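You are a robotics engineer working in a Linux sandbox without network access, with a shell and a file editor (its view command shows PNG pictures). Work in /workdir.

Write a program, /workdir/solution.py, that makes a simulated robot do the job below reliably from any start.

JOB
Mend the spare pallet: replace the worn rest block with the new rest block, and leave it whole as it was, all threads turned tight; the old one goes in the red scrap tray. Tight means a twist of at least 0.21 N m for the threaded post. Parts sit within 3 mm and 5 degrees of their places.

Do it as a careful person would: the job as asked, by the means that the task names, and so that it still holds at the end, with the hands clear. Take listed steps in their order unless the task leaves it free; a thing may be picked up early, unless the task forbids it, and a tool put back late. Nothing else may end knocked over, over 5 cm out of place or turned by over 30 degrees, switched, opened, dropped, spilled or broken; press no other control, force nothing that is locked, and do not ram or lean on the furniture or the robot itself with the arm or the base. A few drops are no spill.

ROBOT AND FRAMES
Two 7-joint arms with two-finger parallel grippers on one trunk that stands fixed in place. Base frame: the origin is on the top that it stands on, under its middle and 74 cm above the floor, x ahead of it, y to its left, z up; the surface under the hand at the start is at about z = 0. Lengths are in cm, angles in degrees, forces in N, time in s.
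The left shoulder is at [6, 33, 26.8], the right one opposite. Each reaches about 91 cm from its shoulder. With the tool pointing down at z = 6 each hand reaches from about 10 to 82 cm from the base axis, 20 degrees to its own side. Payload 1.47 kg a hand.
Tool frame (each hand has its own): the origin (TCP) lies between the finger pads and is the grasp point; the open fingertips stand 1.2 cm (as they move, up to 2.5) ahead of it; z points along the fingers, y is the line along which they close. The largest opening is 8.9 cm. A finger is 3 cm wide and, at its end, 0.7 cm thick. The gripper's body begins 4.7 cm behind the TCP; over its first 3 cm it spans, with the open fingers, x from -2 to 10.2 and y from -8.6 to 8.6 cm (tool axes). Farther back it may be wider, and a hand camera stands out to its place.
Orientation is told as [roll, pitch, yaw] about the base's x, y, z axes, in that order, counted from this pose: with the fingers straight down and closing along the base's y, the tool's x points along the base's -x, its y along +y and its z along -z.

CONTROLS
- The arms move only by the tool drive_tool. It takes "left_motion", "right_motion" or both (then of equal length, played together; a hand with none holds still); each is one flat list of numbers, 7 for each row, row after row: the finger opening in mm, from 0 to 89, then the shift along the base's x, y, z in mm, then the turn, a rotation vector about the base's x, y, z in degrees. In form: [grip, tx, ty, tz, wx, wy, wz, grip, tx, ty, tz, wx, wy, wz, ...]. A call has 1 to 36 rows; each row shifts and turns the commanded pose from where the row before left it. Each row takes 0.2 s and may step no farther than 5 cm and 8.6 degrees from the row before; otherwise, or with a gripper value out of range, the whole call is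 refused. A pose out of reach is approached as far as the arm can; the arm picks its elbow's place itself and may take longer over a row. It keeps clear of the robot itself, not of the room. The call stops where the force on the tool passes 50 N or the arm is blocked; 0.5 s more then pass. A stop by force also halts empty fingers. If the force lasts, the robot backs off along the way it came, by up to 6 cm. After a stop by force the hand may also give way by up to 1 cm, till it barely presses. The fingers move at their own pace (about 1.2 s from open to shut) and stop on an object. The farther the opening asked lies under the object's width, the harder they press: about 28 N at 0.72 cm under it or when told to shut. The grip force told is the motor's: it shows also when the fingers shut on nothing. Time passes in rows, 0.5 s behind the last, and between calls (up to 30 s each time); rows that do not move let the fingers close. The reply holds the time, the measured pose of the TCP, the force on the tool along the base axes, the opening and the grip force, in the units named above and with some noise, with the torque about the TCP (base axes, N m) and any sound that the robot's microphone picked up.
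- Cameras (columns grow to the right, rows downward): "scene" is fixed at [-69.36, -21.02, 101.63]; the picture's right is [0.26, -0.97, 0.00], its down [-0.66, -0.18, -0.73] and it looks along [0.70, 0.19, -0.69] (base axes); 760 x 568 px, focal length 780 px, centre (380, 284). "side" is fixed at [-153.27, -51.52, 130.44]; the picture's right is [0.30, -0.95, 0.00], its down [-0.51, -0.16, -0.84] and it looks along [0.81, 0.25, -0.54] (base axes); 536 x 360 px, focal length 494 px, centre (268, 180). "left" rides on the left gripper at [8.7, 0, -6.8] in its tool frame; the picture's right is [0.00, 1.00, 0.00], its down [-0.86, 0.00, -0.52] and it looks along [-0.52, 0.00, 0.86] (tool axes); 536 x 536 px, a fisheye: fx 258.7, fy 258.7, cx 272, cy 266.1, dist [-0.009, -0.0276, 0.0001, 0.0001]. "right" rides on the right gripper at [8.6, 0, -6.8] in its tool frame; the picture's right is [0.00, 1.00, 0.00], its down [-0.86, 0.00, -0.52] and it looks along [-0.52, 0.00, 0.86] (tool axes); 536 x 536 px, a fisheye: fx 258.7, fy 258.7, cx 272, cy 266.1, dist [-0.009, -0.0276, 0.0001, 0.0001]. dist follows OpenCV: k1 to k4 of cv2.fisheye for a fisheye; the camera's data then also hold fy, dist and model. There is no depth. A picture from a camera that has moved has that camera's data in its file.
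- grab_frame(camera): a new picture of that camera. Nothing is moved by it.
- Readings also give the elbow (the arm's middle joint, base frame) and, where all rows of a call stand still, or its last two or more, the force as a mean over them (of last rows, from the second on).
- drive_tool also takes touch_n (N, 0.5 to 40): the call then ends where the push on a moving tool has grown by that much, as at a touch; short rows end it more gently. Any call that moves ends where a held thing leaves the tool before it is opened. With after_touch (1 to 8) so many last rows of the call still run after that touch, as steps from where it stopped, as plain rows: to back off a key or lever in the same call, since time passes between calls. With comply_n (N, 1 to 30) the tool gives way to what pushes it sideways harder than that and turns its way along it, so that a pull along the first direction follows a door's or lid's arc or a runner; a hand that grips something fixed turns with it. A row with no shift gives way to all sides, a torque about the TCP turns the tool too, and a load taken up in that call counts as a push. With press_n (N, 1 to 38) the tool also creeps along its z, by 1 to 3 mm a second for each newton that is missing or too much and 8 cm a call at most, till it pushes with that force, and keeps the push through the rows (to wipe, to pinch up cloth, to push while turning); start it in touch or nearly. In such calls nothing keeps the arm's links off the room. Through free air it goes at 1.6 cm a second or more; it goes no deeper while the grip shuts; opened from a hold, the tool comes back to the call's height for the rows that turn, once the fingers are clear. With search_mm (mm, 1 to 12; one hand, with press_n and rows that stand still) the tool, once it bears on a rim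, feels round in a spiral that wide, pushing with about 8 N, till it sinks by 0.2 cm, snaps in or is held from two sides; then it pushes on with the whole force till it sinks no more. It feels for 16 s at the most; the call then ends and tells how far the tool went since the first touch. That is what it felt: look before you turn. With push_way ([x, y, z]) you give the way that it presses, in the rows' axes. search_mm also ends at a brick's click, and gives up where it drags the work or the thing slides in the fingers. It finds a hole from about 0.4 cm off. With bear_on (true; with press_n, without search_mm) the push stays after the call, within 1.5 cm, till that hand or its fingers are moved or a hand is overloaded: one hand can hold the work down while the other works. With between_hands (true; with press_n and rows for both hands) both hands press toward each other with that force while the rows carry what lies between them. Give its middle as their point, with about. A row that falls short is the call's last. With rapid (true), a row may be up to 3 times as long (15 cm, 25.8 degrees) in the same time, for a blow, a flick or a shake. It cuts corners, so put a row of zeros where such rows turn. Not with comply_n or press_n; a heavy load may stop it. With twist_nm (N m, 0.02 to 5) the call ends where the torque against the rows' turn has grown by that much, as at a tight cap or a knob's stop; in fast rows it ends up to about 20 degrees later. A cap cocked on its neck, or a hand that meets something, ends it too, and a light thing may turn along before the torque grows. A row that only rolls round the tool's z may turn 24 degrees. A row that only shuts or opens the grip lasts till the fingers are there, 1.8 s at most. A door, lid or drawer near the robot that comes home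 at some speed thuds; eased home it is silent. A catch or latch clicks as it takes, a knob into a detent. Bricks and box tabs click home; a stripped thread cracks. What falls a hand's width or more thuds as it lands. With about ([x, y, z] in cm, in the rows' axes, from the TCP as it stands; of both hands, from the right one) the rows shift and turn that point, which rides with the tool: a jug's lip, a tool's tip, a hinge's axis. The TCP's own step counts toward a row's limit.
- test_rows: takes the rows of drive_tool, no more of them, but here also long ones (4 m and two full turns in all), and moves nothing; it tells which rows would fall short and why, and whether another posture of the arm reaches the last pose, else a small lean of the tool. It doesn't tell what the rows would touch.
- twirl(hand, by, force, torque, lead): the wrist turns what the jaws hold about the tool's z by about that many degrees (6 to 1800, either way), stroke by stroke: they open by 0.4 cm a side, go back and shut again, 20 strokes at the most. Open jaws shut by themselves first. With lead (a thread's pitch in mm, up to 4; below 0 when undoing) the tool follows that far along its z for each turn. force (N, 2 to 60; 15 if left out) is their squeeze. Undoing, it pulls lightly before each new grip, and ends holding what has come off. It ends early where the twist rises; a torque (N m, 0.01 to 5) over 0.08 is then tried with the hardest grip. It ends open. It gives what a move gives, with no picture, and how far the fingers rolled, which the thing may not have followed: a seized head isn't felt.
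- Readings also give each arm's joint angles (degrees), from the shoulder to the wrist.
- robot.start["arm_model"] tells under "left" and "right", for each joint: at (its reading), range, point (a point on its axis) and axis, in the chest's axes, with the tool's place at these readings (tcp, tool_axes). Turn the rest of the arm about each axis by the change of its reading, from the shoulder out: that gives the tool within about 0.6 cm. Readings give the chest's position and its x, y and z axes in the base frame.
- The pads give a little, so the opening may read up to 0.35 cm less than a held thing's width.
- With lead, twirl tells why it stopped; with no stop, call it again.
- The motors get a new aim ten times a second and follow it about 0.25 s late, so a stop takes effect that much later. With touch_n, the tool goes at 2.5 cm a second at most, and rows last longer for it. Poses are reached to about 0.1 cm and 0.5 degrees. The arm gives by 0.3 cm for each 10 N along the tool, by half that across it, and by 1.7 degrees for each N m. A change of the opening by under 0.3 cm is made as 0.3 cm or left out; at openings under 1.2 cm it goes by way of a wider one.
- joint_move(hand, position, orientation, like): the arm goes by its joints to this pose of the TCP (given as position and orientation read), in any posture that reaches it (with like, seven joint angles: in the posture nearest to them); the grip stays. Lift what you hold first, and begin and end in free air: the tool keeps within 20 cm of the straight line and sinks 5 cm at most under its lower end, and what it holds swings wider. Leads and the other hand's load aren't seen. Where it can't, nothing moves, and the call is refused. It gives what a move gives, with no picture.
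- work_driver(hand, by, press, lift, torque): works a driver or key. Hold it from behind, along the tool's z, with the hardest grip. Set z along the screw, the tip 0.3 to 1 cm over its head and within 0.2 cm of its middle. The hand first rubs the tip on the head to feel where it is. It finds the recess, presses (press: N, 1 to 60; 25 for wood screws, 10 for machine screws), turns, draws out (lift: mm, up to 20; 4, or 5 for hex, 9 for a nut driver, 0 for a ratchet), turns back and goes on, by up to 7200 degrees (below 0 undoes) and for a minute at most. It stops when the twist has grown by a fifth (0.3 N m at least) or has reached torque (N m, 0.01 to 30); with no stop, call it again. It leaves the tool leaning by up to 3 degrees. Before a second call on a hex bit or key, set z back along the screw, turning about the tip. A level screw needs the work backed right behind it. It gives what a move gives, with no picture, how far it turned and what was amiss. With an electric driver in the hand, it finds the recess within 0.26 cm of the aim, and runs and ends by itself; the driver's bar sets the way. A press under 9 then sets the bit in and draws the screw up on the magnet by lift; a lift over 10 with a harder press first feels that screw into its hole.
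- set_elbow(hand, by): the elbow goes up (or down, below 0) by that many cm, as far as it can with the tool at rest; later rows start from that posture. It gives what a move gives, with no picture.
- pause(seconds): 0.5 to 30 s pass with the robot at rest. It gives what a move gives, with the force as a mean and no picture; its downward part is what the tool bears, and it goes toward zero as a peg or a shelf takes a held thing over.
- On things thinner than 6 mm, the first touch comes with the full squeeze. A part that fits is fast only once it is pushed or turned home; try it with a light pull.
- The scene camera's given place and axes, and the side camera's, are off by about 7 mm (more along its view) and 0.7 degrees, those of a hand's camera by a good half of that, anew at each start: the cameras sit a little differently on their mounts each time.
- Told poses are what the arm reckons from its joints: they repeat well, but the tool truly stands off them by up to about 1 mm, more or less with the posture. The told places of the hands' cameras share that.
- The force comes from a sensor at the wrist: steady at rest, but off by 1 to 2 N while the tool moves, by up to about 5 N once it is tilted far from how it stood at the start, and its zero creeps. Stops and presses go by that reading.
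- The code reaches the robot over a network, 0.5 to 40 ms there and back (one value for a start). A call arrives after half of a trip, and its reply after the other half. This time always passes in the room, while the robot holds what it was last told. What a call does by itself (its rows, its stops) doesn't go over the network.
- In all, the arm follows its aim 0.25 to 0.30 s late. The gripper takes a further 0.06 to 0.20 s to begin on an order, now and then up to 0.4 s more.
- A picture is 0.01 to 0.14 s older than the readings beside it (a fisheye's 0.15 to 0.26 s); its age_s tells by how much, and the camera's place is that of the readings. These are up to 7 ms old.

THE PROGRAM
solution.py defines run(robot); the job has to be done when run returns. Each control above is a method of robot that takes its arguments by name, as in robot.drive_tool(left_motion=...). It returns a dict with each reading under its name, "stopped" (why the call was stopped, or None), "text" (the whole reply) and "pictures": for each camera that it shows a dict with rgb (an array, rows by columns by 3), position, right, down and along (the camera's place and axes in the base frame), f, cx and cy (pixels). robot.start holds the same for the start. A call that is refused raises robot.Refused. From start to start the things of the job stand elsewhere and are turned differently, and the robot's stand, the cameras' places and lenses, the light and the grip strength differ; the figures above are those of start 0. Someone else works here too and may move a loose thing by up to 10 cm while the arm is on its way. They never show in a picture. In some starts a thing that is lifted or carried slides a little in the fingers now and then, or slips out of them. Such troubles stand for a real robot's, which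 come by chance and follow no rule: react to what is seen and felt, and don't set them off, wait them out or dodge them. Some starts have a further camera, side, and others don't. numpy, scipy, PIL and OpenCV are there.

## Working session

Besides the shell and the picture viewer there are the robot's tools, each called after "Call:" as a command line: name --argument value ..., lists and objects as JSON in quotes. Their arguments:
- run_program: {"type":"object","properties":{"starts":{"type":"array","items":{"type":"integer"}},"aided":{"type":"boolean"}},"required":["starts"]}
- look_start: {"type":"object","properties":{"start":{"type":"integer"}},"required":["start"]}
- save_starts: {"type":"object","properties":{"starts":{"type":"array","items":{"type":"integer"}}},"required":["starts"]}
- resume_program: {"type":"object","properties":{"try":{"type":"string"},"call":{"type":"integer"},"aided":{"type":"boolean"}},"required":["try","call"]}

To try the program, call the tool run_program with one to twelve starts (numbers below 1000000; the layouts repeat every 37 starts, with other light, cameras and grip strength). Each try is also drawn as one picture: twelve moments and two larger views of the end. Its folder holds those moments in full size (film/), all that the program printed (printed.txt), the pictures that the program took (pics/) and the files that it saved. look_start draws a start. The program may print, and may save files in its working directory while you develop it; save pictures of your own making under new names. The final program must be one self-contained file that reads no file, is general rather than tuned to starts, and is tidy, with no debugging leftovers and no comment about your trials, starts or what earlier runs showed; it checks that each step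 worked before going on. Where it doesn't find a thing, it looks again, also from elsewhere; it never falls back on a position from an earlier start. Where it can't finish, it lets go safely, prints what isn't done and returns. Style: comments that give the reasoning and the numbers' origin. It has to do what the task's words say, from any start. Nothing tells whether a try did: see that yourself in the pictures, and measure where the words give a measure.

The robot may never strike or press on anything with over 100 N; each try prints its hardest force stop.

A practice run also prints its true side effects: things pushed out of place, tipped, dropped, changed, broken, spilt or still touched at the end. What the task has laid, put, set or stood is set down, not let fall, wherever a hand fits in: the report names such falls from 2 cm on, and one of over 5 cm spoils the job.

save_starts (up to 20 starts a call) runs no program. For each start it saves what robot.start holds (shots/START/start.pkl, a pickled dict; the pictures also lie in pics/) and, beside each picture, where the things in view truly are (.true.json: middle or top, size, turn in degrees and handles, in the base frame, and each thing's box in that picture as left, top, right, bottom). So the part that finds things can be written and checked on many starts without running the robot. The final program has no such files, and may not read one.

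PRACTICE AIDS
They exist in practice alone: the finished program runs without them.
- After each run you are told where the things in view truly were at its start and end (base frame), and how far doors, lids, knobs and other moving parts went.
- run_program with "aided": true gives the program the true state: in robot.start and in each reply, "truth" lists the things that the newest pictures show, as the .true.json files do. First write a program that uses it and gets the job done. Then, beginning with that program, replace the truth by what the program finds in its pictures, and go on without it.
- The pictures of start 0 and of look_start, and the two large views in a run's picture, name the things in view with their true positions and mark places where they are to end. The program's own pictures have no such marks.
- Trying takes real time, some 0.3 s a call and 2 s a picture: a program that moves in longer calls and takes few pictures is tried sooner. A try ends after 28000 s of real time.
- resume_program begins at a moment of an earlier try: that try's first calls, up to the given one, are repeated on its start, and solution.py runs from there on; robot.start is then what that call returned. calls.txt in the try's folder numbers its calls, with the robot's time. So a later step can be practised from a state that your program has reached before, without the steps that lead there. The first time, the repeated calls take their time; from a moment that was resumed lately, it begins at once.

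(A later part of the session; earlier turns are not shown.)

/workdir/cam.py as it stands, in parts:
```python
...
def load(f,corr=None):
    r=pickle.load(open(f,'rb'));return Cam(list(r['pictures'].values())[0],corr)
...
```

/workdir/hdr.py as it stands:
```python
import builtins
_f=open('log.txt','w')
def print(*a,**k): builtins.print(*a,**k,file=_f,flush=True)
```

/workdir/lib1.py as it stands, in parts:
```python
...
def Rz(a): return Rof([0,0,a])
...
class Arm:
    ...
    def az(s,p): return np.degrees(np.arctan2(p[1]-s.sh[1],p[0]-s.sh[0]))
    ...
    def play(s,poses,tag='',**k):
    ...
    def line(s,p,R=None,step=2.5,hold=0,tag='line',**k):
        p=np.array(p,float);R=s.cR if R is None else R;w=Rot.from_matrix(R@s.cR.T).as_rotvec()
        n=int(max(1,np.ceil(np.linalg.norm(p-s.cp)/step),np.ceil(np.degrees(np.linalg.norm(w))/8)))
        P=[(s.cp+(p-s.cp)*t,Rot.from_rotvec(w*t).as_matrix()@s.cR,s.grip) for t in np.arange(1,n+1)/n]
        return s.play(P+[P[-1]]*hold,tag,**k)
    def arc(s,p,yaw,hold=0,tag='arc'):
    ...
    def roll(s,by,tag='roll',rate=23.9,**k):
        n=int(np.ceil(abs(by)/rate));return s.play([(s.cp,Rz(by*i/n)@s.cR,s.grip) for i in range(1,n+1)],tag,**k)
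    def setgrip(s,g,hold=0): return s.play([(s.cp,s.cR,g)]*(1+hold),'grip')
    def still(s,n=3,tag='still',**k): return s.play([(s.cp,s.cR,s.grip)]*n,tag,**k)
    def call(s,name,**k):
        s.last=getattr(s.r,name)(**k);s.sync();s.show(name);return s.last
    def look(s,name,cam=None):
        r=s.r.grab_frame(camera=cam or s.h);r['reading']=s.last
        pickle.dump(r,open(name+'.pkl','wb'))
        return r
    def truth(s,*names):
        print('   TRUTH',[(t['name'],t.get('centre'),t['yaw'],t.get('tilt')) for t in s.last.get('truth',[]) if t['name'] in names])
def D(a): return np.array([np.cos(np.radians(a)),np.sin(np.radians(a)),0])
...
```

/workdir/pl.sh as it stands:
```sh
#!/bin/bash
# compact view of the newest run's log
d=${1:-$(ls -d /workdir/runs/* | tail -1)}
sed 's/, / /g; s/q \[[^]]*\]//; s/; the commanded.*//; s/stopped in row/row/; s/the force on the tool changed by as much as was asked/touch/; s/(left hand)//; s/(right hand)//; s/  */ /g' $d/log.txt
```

```bash
cd /workdir; cat > pA.py <<'E'
def run(robot):
    a=Arm(robot,'left');a.grip=20
    C=np.array([26.92,22.44,0]);ex=D(-135);ey=D(-45)
    for dx,dy,dw in ((0.3,0,0),(0,0.3,0),(-0.2,-0.2,0),(0,0,2.5),(0.15,0.15,-1.5)):
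        p=C+ex*dx+ey*dy
        a.line(p+Z*12.0,Rz(-135+dw),hold=1);a.line(p+Z*4.5,step=0.3,touch_n=4)
        for k in range(2):
            if a.p[2]>5.9: a.still(3,press_n=8,search_mm=5)
        a.still()
        print('RESULT',dx,dy,dw,a.p[2],a.F,a.last['left_wrist_torque']);a.truth('keeper plate','spare pallet')
        a.line([*a.cp[:2],12.0],step=1)
    a.line(C+Z*12.0,Rz(-135),hold=1);a.line(C+Z*4.5,step=0.3,touch_n=5)
    if a.p[2]>5.9: a.still(3,press_n=8,search_mm=5)
    a.setgrip(70);a.line(C+Z*26);a.truth('keeper plate','spare pallet')
    a.grip=45;peg=np.array([36.43,47.91,0]);a.arc(peg+Z*26,-109);a.line(peg+Z*11.9,hold=1);a.setgrip(20,2);a.line(peg+Z*15,step=0.5);a.line(peg+Z*28)
    p=np.array([31.25,26.68,0]);y=a.az(p)+180+135;a.arc(p+Z*28,y)
    for dx,dy in ((0.2,0),(0,0.2),(-0.25,0.25),(0,-0.4),(0.15,-0.1)):
        q=p+[dx,dy,0]
        a.line(q+Z*17.7,Rz(y),hold=2);a.look('p%.2f_%.2f'%(dx,dy));a.line(q+Z*15,step=0.3,touch_n=4)
        a.still(3,press_n=8,search_mm=5);a.still()
        print('RESULT',dx,dy,a.p[2],a.F,a.last['left_wrist_torque']);a.truth('threaded post','spare pallet')
        if dx!=0.15: a.line([*a.cp[:2],17.7],step=0.5)
E
cat hdr.py lib1.py pA.py > solution.py
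```

```text
(no output)
```

Call:
resume_program --try "010_start2" --call 167 --aided true

```text
start 2: the program ran to its end; ended at 435 s after 64 calls; force stops 0; side effects: sp post is still touched; picture: runs/013_start2/film.png
truly, at the start (base frame, cm): new rest block middle [1.7, 11.8, 3.3], turned 100.0 degrees; keeper plate middle [27.0, 22.5, 4.1], turned -135.0 degrees; threaded post middle [31.3, 26.7, 11.5], turned -135.0 degrees; threaded post middle [22.8, 18.2, 11.5], turned -135.0 degrees; worn rest block middle [27.0, 22.5, 5.7], turned -135.0 degrees; red scrap tray top [16.0, -8.1, 0.4], turned -106.0 degrees; post stand middle [37.3, 44.5, 1.5], turned -166.0 degrees; spare pallet middle [30.7, 18.8, 3.0], turned -135.0 degrees
truly, at the end (base frame, cm): new rest block middle [1.7, 11.8, 3.3], turned 100.0 degrees; keeper plate middle [26.8, 22.5, 4.1], turned -134.0 degrees; threaded post middle [31.0, 26.8, 12.0], turned 162.0 degrees; threaded post middle [38.0, 41.0, 8.1], turned -32.0 degrees; worn rest block middle [26.8, 22.5, 5.7], turned -135.0 degrees; red scrap tray top [16.0, -8.1, 0.4], turned -106.0 degrees; spare pallet middle [30.6, 18.9, 3.0], turned -134.0 degrees; post stand middle [37.3, 44.5, 1.5], turned -167.0 degrees; leaflet middle [58.0, 4.4, 13.3], turned -137.0 degrees; scrap tray middle [16.0, -8.1, 2.5], turned -106.0 degrees
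```

```bash
cd /workdir; ./pl.sh | grep -A1 -B4 RESULT | cut -c1-330
```

```text
line t 273.2 [26.71 22.32 11.92] [0.0 -0.1 -135.2] F [-0.4 -0.3 -1.2] T [0.04 -0.05 0.0] w 5.41 25.2 
line t 275.0 [26.8 22.35 10.79] [0.0 0.0 -135.1] F [ 0.2 0.9 -0.2] T [0.01 -0.05 0.03] w 5.41 24.7 STOP row 7 : touch
still t 280.6 [26.96 22.37 5.6] [-0.2 -0.6 -135.0] F [0.54 0.73 0.96] T [-0.08 -0.02 0.0] w 5.41 24.6 STOP row 3 : it sank and bears again or is held from two sides
still t 281.7 [26.96 22.37 5.6] [-0.2 -0.6 -134.9] F [-0.33 0.13 0.21] T [-0.06 0.0 -0.02] w 5.41 24.4 
RESULT 0.3 0 0 5.6 [-0.33 0.13 0.21] [-0.06 0.0 -0.02]
 TRUTH [('keeper plate' [27.0 22.4 4.1] -135.0 0) ('spare pallet' [30.7 18.8 3.0] -135.0 0)]
--
line t 284.6 [27.15 22.2 11.97] [0.2 0.0 -134.9] F [-0.2 0.1 -1.5] T [-0.02 -0.02 0.0] w 5.41 24.7 
line t 286.3 [27.13 22.24 10.91] [0.1 0.0 -134.9] F [-0.8 -0.1 -0.9] T [0.03 -0.05 0.0] w 5.41 24.6 STOP row 6 : touch
still t 292.1 [26.96 22.48 5.63] [-0.3 -0.6 -134.9] F [-0.71 0.5 1.27] T [0.01 -0.01 0.0] w 5.41 25.0 STOP row 3 : it sank and bears again or is held from two sides
still t 293.2 [26.98 22.46 5.61] [-0.3 -0.6 -134.9] F [-0.19 -0.21 -1.52] T [0.02 -0.07 0.01] w 5.41 24.5 
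RESULT 0 0.3 0 5.61 [-0.19 -0.21 -1.52] [0.02 -0.07 0.01]
 TRUTH [('keeper plate' [27.0 22.5 4.1] -135.0 0) ('spare pallet' [30.7 18.8 3.0] -135.0 0)]
--
line t 296.2 [26.99 22.73 11.96] [0.1 0.0 -134.9] F [-0.1 -0.1 -1.5] T [0.0 -0.02 0.0] w 5.41 24.3 
line t 297.8 [26.95 22.69 10.83] [0.1 0.0 -134.9] F [-0.1 -0.1 -1.7] T [0.01 0.0 0.0] w 5.41 24.8 STOP row 6 : touch
still t 303.1 [26.96 22.39 5.63] [-0.6 -0.7 -134.9] F [-0.05 -0.97 0.63] T [0.05 -0.04 0.0] w 5.41 24.7 STOP row 3 : it sank and bears again or is held from two sides
still t 304.3 [26.98 22.38 5.61] [-0.5 -0.6 -134.9] F [-0.37 -0.42 -1.23] T [0.08 -0.11 0.0] w 5.41 24.1 
RESULT -0.2 -0.2 0 5.61 [-0.37 -0.42 -1.23] [0.08 -0.11 0.0]
 TRUTH [('keeper plate' [27.0 22.4 4.1] -135.0 0) ('spare pallet' [30.7 18.8 3.0] -135.0 0)]
--
line t 307.2 [26.91 22.44 11.94] [0.3 0.0 -132.6] F [-0.2 -0.1 -1.5] T [0.0 -0.04 0.0] w 5.41 24.4 
line t 308.9 [26.9 22.44 10.72] [0.3 -0.1 -132.6] F [-0.5 -0.2 -1.2] T [0.03 -0.08 0.01] w 5.41 24.4 STOP row 6 : touch
still t 319.3 [26.97 22.34 5.58] [-0.2 0.0 -134.5] F [-0.54 0.77 2.85] T [0.04 -0.08 -0.01] w 5.41 23.7 STOP row 3 : it sank and bears again or is held from two sides
still t 320.5 [26.97 22.34 5.58] [-0.2 0.0 -134.5] F [-0.54 0.38 0.33] T [0.01 -0.02 -0.02] w 5.41 24.5 
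RESULT 0 0 2.5 5.58 [-0.54 0.38 0.33] [0.01 -0.02 -0.02]
 TRUTH [('keeper plate' [27.0 22.4 4.1] -135.0 0) ('spare pallet' [30.7 18.8 3.0] -135.0 0)]
--
line t 323.4 [26.86 22.29 11.97] [-0.2 -0.1 -136.4] F [ 0. -0.5 -1.7] T [0.08 -0.01 0.0] w 5.41 24.5 
line t 325.1 [26.93 22.28 10.79] [-0.2 -0.1 -136.4] F [-0.4 -0.2 -1.2] T [0.03 -0.06 -0.01] w 5.41 24.4 STOP row 6 : touch
still t 330.6 [26.9 22.39 5.57] [-0.2 0.0 -135.3] F [-0.08 0.34 0.92] T [0.0 -0.07 0.03] w 5.41 24.7 STOP row 3 : it sank and bears again or is held from two sides
still t 331.8 [26.93 22.37 5.57] [-0.1 0.0 -135.4] F [-0.17 0.25 -1.89] T [0.0 -0.1 0.0] w 5.41 24.0 
RESULT 0.15 0.15 -1.5 5.57 [-0.17 0.25 -1.89] [0.0 -0.1 0.0]
 TRUTH [('keeper plate' [27.0 22.4 4.1] -135.0 0) ('spare pallet' [30.7 18.8 3.0] -135.0 0)]
--
line t 359.6 [31.43 26.65 17.54] [-0.3 0.1 -59.4] F [-0.28 -0.24 -1.82] T [0.03 -0.09 0.0] w 2.97 23.2 
line t 361.2 [31.49 26.64 16.45] [-0.3 0.1 -59.4] F [-0.4 -0.6 -0.9] T [0.05 -0.03 0.0] w 2.97 23.2 STOP row 6 : touch
still t 378.8 [31.36 26.58 15.61] [-0.1 0.0 -59.8] F [-0.39 -0.08 6.03] T [0.09 -0.03 -0.03] w 2.97 22.9 ['the left tool went since the first touch: [-0.05 -0.02 -0.08]']
still t 379.9 [31.36 26.57 15.61] [-0.1 0.0 -59.8] F [-0.22 10.18 8.7 ] T [0.11 -0.02 0.0] w 2.97 22.6 
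RESULT 0.2 0 15.61 [-0.22 10.18 8.7 ] [0.11 -0.02 0.0]
 TRUTH [('threaded post' [31.3 26.7 12.0] 158.0 0) ('threaded post' [38.0 41.0 8.1] -32.0 0) ('spare pallet' [30.7 18.8 3.0] -135.0 0)]
--
line t 382.6 [31.14 26.58 17.28] [-0.4 -0.2 -59.2] F [-0.52 -0.29 -1.23] T [0.04 -0.08 -0.01] w 2.97 23.0 
line t 384.1 [31.16 26.6 16.48] [-0.5 -0.2 -59.2] F [-0.8 -0.3 0.2] T [0.03 -0.05 0.0] w 2.97 23.0 STOP row 5 : touch
still t 387.7 [31.26 26.62 15.63] [-0.1 -0.4 -59.2] F [-1.76 -0.47 4.74] T [0.01 -0.05 0.01] w 2.97 22.9 STOP row 3 : it sank and bears again or is held from two sides
still t 388.9 [31.26 26.62 15.63] [-0.1 -0.4 -59.2] F [-0.39 -0.11 0.03] T [0.01 -0.06 0.0] w 2.97 23.3 
RESULT 0 0.2 15.63 [-0.39 -0.11 0.03] [0.01 -0.06 0.0]
 TRUTH [('threaded post' [31.2 26.8 12.0] 159.0 0) ('threaded post' [38.0 41.0 8.1] -32.0 0) ('spare pallet' [30.7 18.8 3.0] -135.0 0)]
--
line t 391.5 [31.01 26.92 17.68] [0.2 0.1 -59.2] F [-0.48 -0.33 -1.07] T [0.06 -0.06 0.0] w 2.97 23.1 
line t 393.3 [31.05 26.97 16.48] [0.1 0.1 -59.2] F [-0.8 -0.3 0.3] T [0.05 -0.03 0.01] w 2.97 22.8 STOP row 6 : touch
still t 400.7 [31.11 26.67 15.63] [0.5 -0.4 -59.2] F [-1.56 0.08 5.84] T [0.04 -0.08 0.02] w 2.97 23.1 STOP row 3 : it sank and bears again or is held from two sides
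still t 401.8 [31.11 26.67 15.63] [0.4 -0.4 -59.2] F [-0.17 -0.49 0.35] T [0.04 -0.07 0.0] w 2.97 22.8 
RESULT -0.25 0.25 15.63 [-0.17 -0.49 0.35] [0.04 -0.07 0.0]
 TRUTH [('threaded post' [31.0 26.8 12.0] 160.0 0) ('threaded post' [38.0 41.0 8.1] -32.0 0) ('spare pallet' [30.6 18.9 3.0] -134.0 0)]
--
line t 404.5 [31.22 26.29 17.67] [-0.2 -0.2 -59.2] F [-0.55 -0.07 -1.49] T [0.01 -0.06 0.0] w 2.97 22.4 
line t 406.2 [31.28 26.25 16.46] [-0.2 -0.1 -59.2] F [-1.2 -0.2 0.4] T [0.09 -0.11 0.01] w 2.97 23.0 STOP row 6 : touch
still t 423.4 [30.95 26.82 16.04] [-0.1 -0.5 -59.2] F [-0.55 -0.86 6.35] T [-0.05 -0.24 0.01] w 2.97 23.4 ['the left tool went since the first touch: [-0.35 0.58 -0.42]']
still t 424.5 [30.94 26.83 16.04] [-0.1 -0.4 -59.2] F [ 0.85 -1.35 -1.87] T [-0.03 -0.23 0.0] w 2.97 23.8 
RESULT 0 -0.4 16.04 [ 0.85 -1.35 -1.87] [-0.03 -0.23 0.0]
 TRUTH [('threaded post' [30.9 27.0 12.5] 161.0 1) ('threaded post' [38.0 41.0 8.1] -32.0 0) ('spare pallet' [30.6 18.9 3.0] -134.0 0)]
--
line t 427.0 [31.36 26.6 17.7] [0.0 0.6 -59.2] F [-0.43 -0.28 -1.55] T [0.03 -0.08 0.0] w 2.97 23.1 
line t 428.8 [31.43 26.61 16.38] [-0.1 0.6 -59.2] F [-0.9 -0.6 0.2] T [0.06 -0.06 0.0] w 2.97 22.5 STOP row 6 : touch
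still t 433.8 [31.07 26.63 15.55] [0.3 0.6 -58.8] F [-1.1 -0.33 5.34] T [0.06 -0.1 -0.01] w 2.97 22.8 STOP row 3 : it sank and bears again or is held from two sides
still t 434.9 [31.07 26.63 15.55] [0.3 0.6 -58.8] F [-0.91 -0.6 -0.05] T [0.03 -0.09 -0.01] w 2.97 23.4 
RESULT 0.15 -0.1 15.55 [-0.91 -0.6 -0.05] [0.03 -0.09 -0.01]
 TRUTH [('threaded post' [31.0 26.8 12.0] 162.0 0) ('threaded post' [38.0 41.0 8.1] -32.0 0) ('spare pallet' [30.6 18.9 3.0] -134.0 0)]
```

```bash
cd /workdir; tail -1 runs/013_start2/calls.txt; cat > pA.py <<'E'
def run(robot):
    a=Arm(robot,'left');a.grip=20
    def T(): print('   ',[ (t['centre'],t['yaw'],t['tilt']) for t in a.last['truth'] if t['name'] in('threaded post','spare pallet') and t['centre'][1]<35],a.last['text'].count('heard'))
    y0=a.yaw;done=False
    for s in range(9):
        n=12;p=a.cp.copy();R=a.cR.copy()
        P=[(p-Z*0.094*i/n,Rz(-270*i/n)@R,20) for i in range(1,n+1)]
        r=a.play(P,'stroke%d'%s,twist_nm=0.1);T()
        if r['stopped']:
            for k in range(14):
                a.play([(a.cp,Rz(-3)@a.cR,20)]*3,'creep');T()
            break
        a.setgrip(38);a.roll(270);a.setgrip(20,1);T()
    a.setgrip(40,2);T()
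    print(a.last['text'])
    a.call('twirl',hand='left',by=90,force=30,torque=0.3,lead=1.25);T()
    print(a.last['text'])
    a.setgrip(45);a.line([*a.cp[:2],26]);T()
E
cat hdr.py lib1.py pA.py > solution.py
```

```text
231 434.9 s drive_tool
```

Call:
resume_program --try "013_start2" --call 231 --aided true

```text
start 2: the program ran to its end; ended at 536 s after 39 calls; force stops 0; side effects: none; picture: runs/014_start2/film.png
truly, at the start (base frame, cm): new rest block middle [1.7, 11.8, 3.3], turned 100.0 degrees; keeper plate middle [27.0, 22.5, 4.1], turned -135.0 degrees; threaded post middle [31.3, 26.7, 11.5], turned -135.0 degrees; threaded post middle [22.8, 18.2, 11.5], turned -135.0 degrees; worn rest block middle [27.0, 22.5, 5.7], turned -135.0 degrees; red scrap tray top [16.0, -8.1, 0.4], turned -106.0 degrees; post stand middle [37.3, 44.5, 1.5], turned -166.0 degrees; spare pallet middle [30.7, 18.8, 3.0], turned -135.0 degrees
truly, at the end (base frame, cm): new rest block middle [1.7, 11.8, 3.3], turned 100.0 degrees; keeper plate middle [25.9, 22.9, 4.1], turned -131.0 degrees; threaded post middle [29.9, 27.4, 11.5], turned 172.0 degrees; threaded post middle [38.4, 40.1, 8.1], turned -25.0 degrees; worn rest block middle [25.9, 22.9, 5.7], turned -132.0 degrees; red scrap tray top [16.0, -8.1, 0.4], turned -106.0 degrees; spare pallet middle [29.8, 19.4, 3.0], turned -132.0 degrees; post stand middle [37.2, 43.5, 1.5], turned -161.0 degrees; leaflet middle [58.0, 4.4, 13.3], turned -137.0 degrees
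```

```bash
cd /workdir; ./pl.sh | cut -c1-260 | grep -v '^\(right\|chest\|left_\)'
```

```text
stroke0 t 454.0 [30.14 27.57 18.15] [-0.3 0.2 33.7] F [-1.3 15.9 1.3] T [0.61 -0.08 -0.02] w 2.92 23.5 
 [([29.9 27.4 11.9] -98.0 0) ([29.8 19.4 3.0] -132.0 0)] 0
grip t 456.0 [30.14 27.59 18.14] [-0.4 0.2 33.5] F [-0.82 -0.19 -0.11] T [0.06 -0.13 0.0] w 3.89 0.0 
roll t 459.0 [30.08 27.14 18.1] [-1.2 0.9 -56.0] F [-0.9 0. -0.4] T [-0.01 -0.12 -0.01] w 3.89 0.0 
grip t 460.6 [30.12 27.17 18.14] [-1.1 0.8 -56.0] F [ 0.09 0.29 -0.32] T [0.04 -0.1 -0.01] w 2.97 25.2 
 [([29.9 27.4 11.9] -98.0 0) ([29.8 19.4 3.0] -132.0 0)] 0
stroke1 t 465.5 [30.13 27.55 18.03] [-0.3 0.2 33.8] F [-0.1 14.8 0.5] T [0.22 -0.2 -0.01] w 2.92 25.1 
 [([29.9 27.4 11.8] -8.0 0) ([29.8 19.4 3.0] -132.0 0)] 0
grip t 467.1 [30.13 27.56 18.03] [-0.3 0.2 33.6] F [-0.95 -0.05 0.13] T [0.06 -0.14 0.0] w 3.84 0.0 
roll t 470.0 [30.08 27.14 17.98] [-0.9 1.1 -55.9] F [-0.5 -0.3 -0.1] T [0.05 -0.09 -0.01] w 3.84 0.0 
grip t 471.6 [30.11 27.17 17.98] [-0.9 1.1 -55.9] F [ 0.51 0.51 -0.14] T [0.06 -0.11 0.0] w 2.97 25.4 
 [([29.9 27.4 11.8] -9.0 0) ([29.8 19.4 3.0] -132.0 0)] 0
stroke2 t 475.3 [30.14 27.54 17.88] [-0.4 0.4 33.7] F [ 0.7 13.2 0.3] T [0.48 -0.16 -0.02] w 2.92 24.8 
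 [([29.9 27.4 11.7] 81.0 0) ([29.8 19.4 3.0] -132.0 0)] 0
grip t 476.9 [30.14 27.55 17.87] [-0.4 0.4 33.5] F [-0.9 0.21 -0.11] T [0.0 -0.12 0.0] w 3.84 0.0 
roll t 479.8 [30.07 27.16 17.88] [-1.1 1.1 -55.9] F [-0.9 -0.4 0.3] T [0.07 -0.15 -0.01] w 3.84 0.1 
grip t 481.4 [30.11 27.18 17.89] [-1.0 1.1 -56.0] F [0.07 0.1 0.05] T [0.14 -0.19 -0.01] w 2.97 25.1 
 [([29.9 27.4 11.7] 81.0 0) ([29.8 19.4 3.0] -132.0 0)] 0
stroke3 t 485.5 [30.12 27.54 17.77] [-0.3 0.5 33.7] F [0. 9. 0.5] T [0.75 -0.05 -0.05] w 2.92 25.3 
 [([29.9 27.4 11.6] 171.0 0) ([29.8 19.4 3.0] -132.0 0)] 0
grip t 487.1 [30.12 27.56 17.76] [-0.3 0.6 33.7] F [-0.97 -0.45 -0.19] T [0.1 -0.14 0.0] w 3.84 0.0 
roll t 490.0 [30.12 27.17 17.81] [-0.9 1.0 -55.8] F [-0.6 -0.8 -0.1] T [0.12 -0.1 -0.01] w 3.84 0.1 
grip t 491.4 [30.12 27.17 17.8] [-0.9 1.0 -56.4] F [-0.55 -0.45 -0.15] T [0.06 -0.08 0.0] w 2.97 25.2 
 [([29.9 27.4 11.6] 171.0 0) ([29.8 19.4 3.0] -132.0 0)] 0
stroke4 t 495.8 [30.13 27.51 17.68] [-0.3 0.5 33.6] F [-2. 12.3 1.1] T [-0.02 -0.18 -0.05] w 2.92 25.6 
 [([29.9 27.4 11.5] -99.0 0) ([29.8 19.4 3.0] -132.0 0)] 0
grip t 497.2 [30.13 27.53 17.67] [-0.3 0.5 33.4] F [-0.57 0.22 -0.04] T [-0.01 -0.07 0.0] w 3.84 0.1 
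roll t 500.1 [30.11 27.2 17.64] [-1.0 0.9 -55.8] F [-0.5 -0.2 -0.8] T [0.03 -0.06 0.0] w 3.84 0.2 
grip t 501.5 [30.1 27.2 17.64] [-1.0 0.9 -56.3] F [-0.76 -0.43 -0.56] T [0.07 -0.05 0.0] w 2.97 25.1 
 [([29.9 27.4 11.5] -99.0 0) ([29.8 19.4 3.0] -132.0 0)] 0
stroke5 t 503.0 [29.79 27.18 17.62] [-0.9 0.9 -128.1] F [-1.3 -0.1 -0.4] T [-0.03 -0.09 -0.14] w 2.97 25.2 STOP row 4 : the torque grew by the amount asked
 [([29.9 27.4 11.5] -171.0 0) ([29.8 19.4 3.0] -132.0 0)] 0
creep t 504.2 [29.78 27.19 17.62] [-0.9 0.9 -130.3] F [-1.37 -0.02 -0.06] T [-0.03 -0.11 0.16] w 2.97 24.8 
 [([29.9 27.4 11.5] -173.0 0) ([29.8 19.4 3.0] -132.0 0)] 0
creep t 505.3 [29.76 27.2 17.62] [-0.9 0.9 -133.2] F [-1.2 -0.33 0.01] T [0.03 -0.11 0.19] w 2.97 25.2 
 [([29.9 27.4 11.5] -176.0 0) ([29.8 19.4 3.0] -132.0 0)] 0
creep t 506.4 [29.75 27.2 17.62] [-0.9 0.9 -136.2] F [-0.76 0.53 0. ] T [0.0 -0.03 0.21] w 2.97 25.2 
 [([29.9 27.4 11.5] -179.0 0) ([29.8 19.4 3.0] -132.0 0)] 0
creep t 507.6 [29.75 27.21 17.61] [-0.9 0.9 -139.1] F [-4.01 2.02 1.23] T [0.0 -0.13 0.26] w 2.97 25.4 
 [([29.9 27.4 11.5] 178.0 0) ([29.8 19.4 3.0] -132.0 0)] 0
creep t 508.8 [29.75 27.21 17.61] [-0.9 0.9 -142.3] F [-5.52 2.65 1.34] T [-0.29 -0.64 0.26] w 2.97 25.1 
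 [([29.9 27.4 11.5] 175.0 0) ([29.8 19.4 3.0] -132.0 0)] 0
creep t 509.9 [29.73 27.21 17.59] [-0.9 1.0 -145.3] F [-5.4 3.02 1.28] T [0.17 0.01 0.09] w 2.97 25.2 
 [([29.9 27.4 11.5] 172.0 0) ([29.8 19.4 3.0] -132.0 0)] 0
creep t 511.0 [29.73 27.22 17.59] [-0.9 0.9 -148.0] F [-5.74 2.83 1.07] T [-0.16 -0.51 0.45] w 2.97 25.6 
 [([29.9 27.4 11.5] 170.0 0) ([29.8 19.4 3.0] -132.0 0)] 0
creep t 512.2 [29.69 27.22 17.59] [-0.7 1.0 -150.6] F [-6.91 2.51 1.26] T [-0.05 -0.29 0.56] w 2.97 25.6 
 [([29.9 27.4 11.5] 170.0 0) ([29.8 19.4 3.0] -132.0 0)] 0
creep t 513.3 [29.68 27.22 17.59] [-0.8 0.9 -153.7] F [-6.52 3.1 1.05] T [-0.18 -0.32 0.52] w 2.97 26.0 
 [([29.9 27.4 11.5] 170.0 0) ([29.8 19.4 3.0] -132.0 0)] 0
creep t 514.5 [29.69 27.25 17.58] [-0.7 0.9 -156.5] F [-5.5 2.99 1.01] T [-0.05 -0.25 0.49] w 2.97 25.1 
 [([29.9 27.4 11.5] 170.0 0) ([29.8 19.4 3.0] -132.0 0)] 0
creep t 515.6 [29.68 27.26 17.58] [-0.7 0.9 -160.0] F [-5.4 3.51 1.24] T [0.01 -0.19 0.39] w 2.92 25.3 
 [([29.9 27.4 11.5] 170.0 0) ([29.8 19.4 3.0] -132.0 0)] 0
creep t 516.8 [29.7 27.28 17.57] [-0.7 0.9 -162.6] F [-7.42 5.12 1.93] T [-0.05 -0.22 0.5] w 2.92 25.1 
 [([29.9 27.4 11.5] 170.0 0) ([29.8 19.4 3.0] -132.0 0)] 0
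creep t 517.9 [29.73 27.3 17.57] [-0.7 1.1 -165.6] F [-5.11 4.68 1.47] T [-0.01 -0.15 0.54] w 2.92 25.6 
 [([29.9 27.4 11.5] 170.0 0) ([29.8 19.4 3.0] -132.0 0)] 0
creep t 519.1 [29.68 27.3 17.57] [-0.8 0.9 -168.8] F [-6.66 5.77 2.19] T [-0.03 -0.13 0.57] w 2.97 25.5 
 [([29.9 27.4 11.5] 170.0 0) ([29.8 19.4 3.0] -132.0 0)] 0
grip t 521.3 [29.67 27.31 17.56] [-0.7 0.9 -168.8] F [-0.51 -0.04 -0.28] T [0.03 -0.07 0.01] w 3.96 0.0 
 [([29.9 27.4 11.5] 170.0 0) ([29.8 19.4 3.0] -132.0 0)] 0
t: 521.3
left joints allow a turn about the tool's z of: [270.0 -190.0]
twirl t 533.9 [29.68 27.33 17.55] [-0.5 1.4 -173.8] F [-0.94 0.06 -0.53] T [-0.01 -0.18 0.0] w 4.44 0.1 STOP the twist at the wrist rose to the torque asked for ['fingers rolled: 1.0' 'strokes: 2']
 [([29.9 27.4 11.5] 172.0 0) ([29.8 19.4 3.0] -132.0 0)] 0
t: 533.9
fingers rolled: 1.0
strokes: 2
stopped: the twist at the wrist rose to the torque asked for
grip t 534.6 [29.68 27.33 17.55] [-0.5 1.4 -173.8] F [-1.09 0.02 -0.56] T [-0.02 -0.19 0.0] w 4.44 0.0 
line t 536.0 [29.58 27.33 25.99] [-0.5 1.5 -173.8] F [-0.9 0. -0.5] T [0.0 -0.16 0.0] w 4.44 0.0 
 [([29.9 27.4 11.5] 172.0 0) ([29.8 19.4 3.0] -132.0 0)] 0
```

```bash
cd /workdir; grep -o '^[a-z0-9]* t [0-9.]* \[[^]]*\] \[[^]]*\]\|q \[[^]]*\]' runs/014_start2/log.txt | paste - - | head -22; grep -o '^[a-z0-9]* t [0-9.]* \[[^]]*\] \[[^]]*\]\|q \[[^]]*\]' runs/013_start2/log.txt | paste - - | tail -32; python3 -c "
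import pickle;am=pickle.load(open('shots/2/start.pkl','rb'))['arm_model']
for h in am:
  for k,v in am[h].items(): print(h,k,v)"
```

```text
stroke0 t 454.0 [30.14, 27.57, 18.15] [-0.3, 0.2, 33.7]	q [49, -53, -33, 160, -28, 70, -108]
grip t 456.0 [30.14, 27.59, 18.14] [-0.4, 0.2, 33.5]	q [49, -53, -34, 160, -28, 70, -109]
roll t 459.0 [30.08, 27.14, 18.1] [-1.2, 0.9, -56.0]	q [-13, -47, 25, 160, 20, 68, 120]
grip t 460.6 [30.12, 27.17, 18.14] [-1.1, 0.8, -56.0]	q [-13, -47, 25, 160, 19, 68, 120]
stroke1 t 465.5 [30.13, 27.55, 18.03] [-0.3, 0.2, 33.8]	q [49, -53, -33, 160, -27, 70, -109]
grip t 467.1 [30.13, 27.56, 18.03] [-0.3, 0.2, 33.6]	q [49, -53, -33, 160, -27, 70, -109]
roll t 470.0 [30.08, 27.14, 17.98] [-0.9, 1.1, -55.9]	q [-14, -47, 25, 160, 20, 67, 120]
grip t 471.6 [30.11, 27.17, 17.98] [-0.9, 1.1, -55.9]	q [-14, -47, 25, 160, 20, 67, 120]
stroke2 t 475.3 [30.14, 27.54, 17.88] [-0.4, 0.4, 33.7]	q [49, -53, -33, 160, -27, 69, -109]
grip t 476.9 [30.14, 27.55, 17.87] [-0.4, 0.4, 33.5]	q [49, -53, -33, 160, -27, 69, -109]
roll t 479.8 [30.07, 27.16, 17.88] [-1.1, 1.1, -55.9]	q [-14, -47, 25, 160, 20, 67, 120]
grip t 481.4 [30.11, 27.18, 17.89] [-1.0, 1.1, -56.0]	q [-14, -47, 25, 160, 20, 67, 120]
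stroke3 t 485.5 [30.12, 27.54, 17.77] [-0.3, 0.5, 33.7]	q [48, -52, -33, 160, -27, 69, -109]
grip t 487.1 [30.12, 27.56, 17.76] [-0.3, 0.6, 33.7]	q [48, -52, -33, 160, -27, 69, -109]
roll t 490.0 [30.12, 27.17, 17.81] [-0.9, 1.0, -55.8]	q [-14, -47, 25, 160, 20, 67, 120]
grip t 491.4 [30.12, 27.17, 17.8] [-0.9, 1.0, -56.4]	q [-13, -47, 25, 160, 20, 67, 120]
stroke4 t 495.8 [30.13, 27.51, 17.68] [-0.3, 0.5, 33.6]	q [48, -52, -33, 161, -27, 69, -110]
grip t 497.2 [30.13, 27.53, 17.67] [-0.3, 0.5, 33.4]	q [48, -52, -33, 161, -27, 69, -110]
roll t 500.1 [30.11, 27.2, 17.64] [-1.0, 0.9, -55.8]	q [-14, -47, 26, 160, 20, 67, 119]
grip t 501.5 [30.1, 27.2, 17.64] [-1.0, 0.9, -56.3]	q [-14, -47, 26, 160, 20, 67, 119]
stroke5 t 503.0 [29.79, 27.18, 17.62] [-0.9, 0.9, -128.1]	q [2, -46, 12, 162, 8, 63, 59]
creep t 504.2 [29.78, 27.19, 17.62] [-0.9, 0.9, -130.3]	q [3, -46, 12, 162, 8, 63, 57]
grip t 341.2 [26.96, 22.4, 5.62] [0.3, 0.1, -134.9]	q [13, -29, 20, 175, 17, 33, 60]
line t 343.5 [26.91, 22.43, 25.94] [0.4, 0.1, -134.9]	q [10, -52, 12, 152, 10, 80, 61]
arc t 347.1 [36.42, 47.89, 25.88] [-0.1, -0.2, -109.4]	q [-14, -27, -11, 137, -5, 70, 49]
line t 349.0 [36.44, 47.82, 11.78] [-0.1, -0.3, -109.4]	q [-14, -15, -12, 152, -5, 43, 48]
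grip t 350.8 [36.44, 47.82, 11.78] [-0.1, -0.3, -109.4]	q [-14, -15, -12, 152, -5, 43, 48]
line t 352.7 [36.41, 47.83, 14.83] [-0.1, -0.3, -109.4]	q [-14, -19, -12, 150, -5, 49, 48]
line t 355.2 [36.48, 47.88, 27.84] [-0.1, -0.3, -109.4]	q [-13, -28, -11, 134, -5, 73, 50]
arc t 357.6 [31.25, 26.64, 27.77] [-0.4, 0.0, -59.5]	q [-12, -47, 19, 145, 14, 81, 119]
line t 359.6 [31.43, 26.65, 17.54] [-0.3, 0.1, -59.4]	q [-10, -43, 23, 159, 18, 63, 119]
line t 361.2 [31.49, 26.64, 16.45] [-0.3, 0.1, -59.4]	q [-10, -42, 24, 160, 18, 61, 119]
still t 378.8 [31.36, 26.58, 15.61] [-0.1, 0.0, -59.8]	q [-10, -42, 24, 162, 19, 59, 119]
still t 379.9 [31.36, 26.57, 15.61] [-0.1, 0.0, -59.8]	q [-10, -42, 24, 162, 19, 59, 119]
line t 381.5 [31.2, 26.32, 17.33] [-0.4, -0.2, -59.7]	q [-10, -44, 24, 160, 18, 63, 119]
line t 382.6 [31.14, 26.58, 17.28] [-0.4, -0.2, -59.2]	q [-10, -44, 23, 160, 18, 63, 119]
line t 384.1 [31.16, 26.6, 16.48] [-0.5, -0.2, -59.2]	q [-10, -43, 24, 161, 19, 61, 119]
still t 387.7 [31.26, 26.62, 15.63] [-0.1, -0.4, -59.2]	q [-10, -42, 24, 162, 19, 59, 119]
still t 388.9 [31.26, 26.62, 15.63] [-0.1, -0.4, -59.2]	q [-10, -42, 24, 162, 19, 59, 119]
line t 390.4 [31.3, 26.68, 17.67] [0.0, -0.5, -59.2]	q [-10, -44, 23, 160, 18, 63, 119]
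line t 391.5 [31.01, 26.92, 17.68] [0.2, 0.1, -59.2]	q [-11, -45, 23, 160, 18, 64, 119]
line t 393.3 [31.05, 26.97, 16.48] [0.1, 0.1, -59.2]	q [-10, -44, 24, 162, 18, 61, 119]
still t 400.7 [31.11, 26.67, 15.63] [0.5, -0.4, -59.2]	q [-10, -43, 24, 163, 20, 59, 119]
still t 401.8 [31.11, 26.67, 15.63] [0.4, -0.4, -59.2]	q [-10, -43, 24, 163, 20, 59, 119]
line t 403.4 [31.12, 26.72, 17.65] [0.5, -0.5, -59.2]	q [-10, -45, 23, 160, 18, 63, 119]
line t 404.5 [31.22, 26.29, 17.67] [-0.2, -0.2, -59.2]	q [-10, -44, 24, 160, 19, 63, 119]
line t 406.2 [31.28, 26.25, 16.46] [-0.2, -0.1, -59.2]	q [-10, -43, 25, 161, 19, 61, 119]
still t 423.4 [30.95, 26.82, 16.04] [-0.1, -0.5, -59.2]	q [-10, -44, 24, 162, 19, 60, 118]
still t 424.5 [30.94, 26.83, 16.04] [-0.1, -0.4, -59.2]	q [-10, -44, 24, 162, 19, 60, 118]
line t 425.9 [30.9, 26.93, 17.63] [-0.3, -0.1, -59.2]	q [-11, -45, 23, 160, 18, 64, 118]
line t 427.0 [31.36, 26.6, 17.7] [0.0, 0.6, -59.2]	q [-11, -44, 24, 159, 18, 64, 119]
line t 428.8 [31.43, 26.61, 16.38] [-0.1, 0.6, -59.2]	q [-11, -42, 25, 161, 19, 61, 119]
still t 433.8 [31.07, 26.63, 15.55] [0.3, 0.6, -58.8]	q [-11, -43, 26, 162, 19, 59, 120]
still t 434.9 [31.07, 26.63, 15.55] [0.3, 0.6, -58.8]	q [-11, -43, 26, 162, 19, 59, 120]
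left at [-41.6, -37.45, 23.25, 130.13, 13.96, 85.12, 156.05]
left range [[-175.0, 175.0], [-116.0, 118.0], [-175.0, 175.0], [-3.0, 181.0], [-175.0, 175.0], [-95.0, 178.0], [-175.0, 175.0]]
left point [[6.0, 33.0, 0.0], [6.0, 33.0, 0.0], [-7.32, 21.17, 23.27], [-3.08, 22.16, 26.2], [29.44, 34.58, 30.79], [29.44, 34.58, 30.79], [36.39, 37.66, 21.1]]
left axis [[0.0, 0.0, -1.0], [-0.6639, 0.7478, 0.0], [0.4547, 0.4037, -0.7939], [-0.3756, 0.8952, 0.2401], [-0.9105, -0.4047, 0.0846], [-0.4062, 0.9138, -0.0003], [-0.0005, 0.0001, 1.0]]
left slides [False, False, False, False, False, False, False]
left tcp [36.4, 37.66, 6.12]
left tool_axes [[-1.0, -0.0003, -0.0005], [-0.0003, 1.0, -0.0001], [0.0005, -0.0001, -1.0]]
right at [57.93, -53.64, -31.79, 128.49, -25.49, 99.64, -146.84]
right range [[-175.0, 175.0], [-116.0, 118.0], [-175.0, 175.0], [-3.0, 181.0], [-175.0, 175.0], [-95.0, 178.0], [-175.0, 175.0]]
right point [[6.0, -33.0, 0.0], [6.0, -33.0, 0.0], [-6.53, -52.99, 17.38], [-2.78, -52.22, 20.97], [26.33, -37.16, 33.58], [26.33, -37.16, 33.58], [32.68, -33.0, 23.87]]
right axis [[0.0, 0.0, 1.0], [-0.8474, 0.5309, 0.0], [-0.4275, -0.6824, 0.5929], [-0.5544, 0.716, 0.4243], [0.825, 0.54, 0.1668], [-0.5477, 0.8367, -0.0001], [-0.0005, -0.0005, -1.0]]
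right slides [False, False, False, False, False, False, False]
right tcp [32.67, -33.0, 8.89]
right tool_axes [[-1.0, -0.0008, 0.0005], [-0.0008, 1.0, -0.0005], [-0.0005, -0.0005, -1.0]]
```

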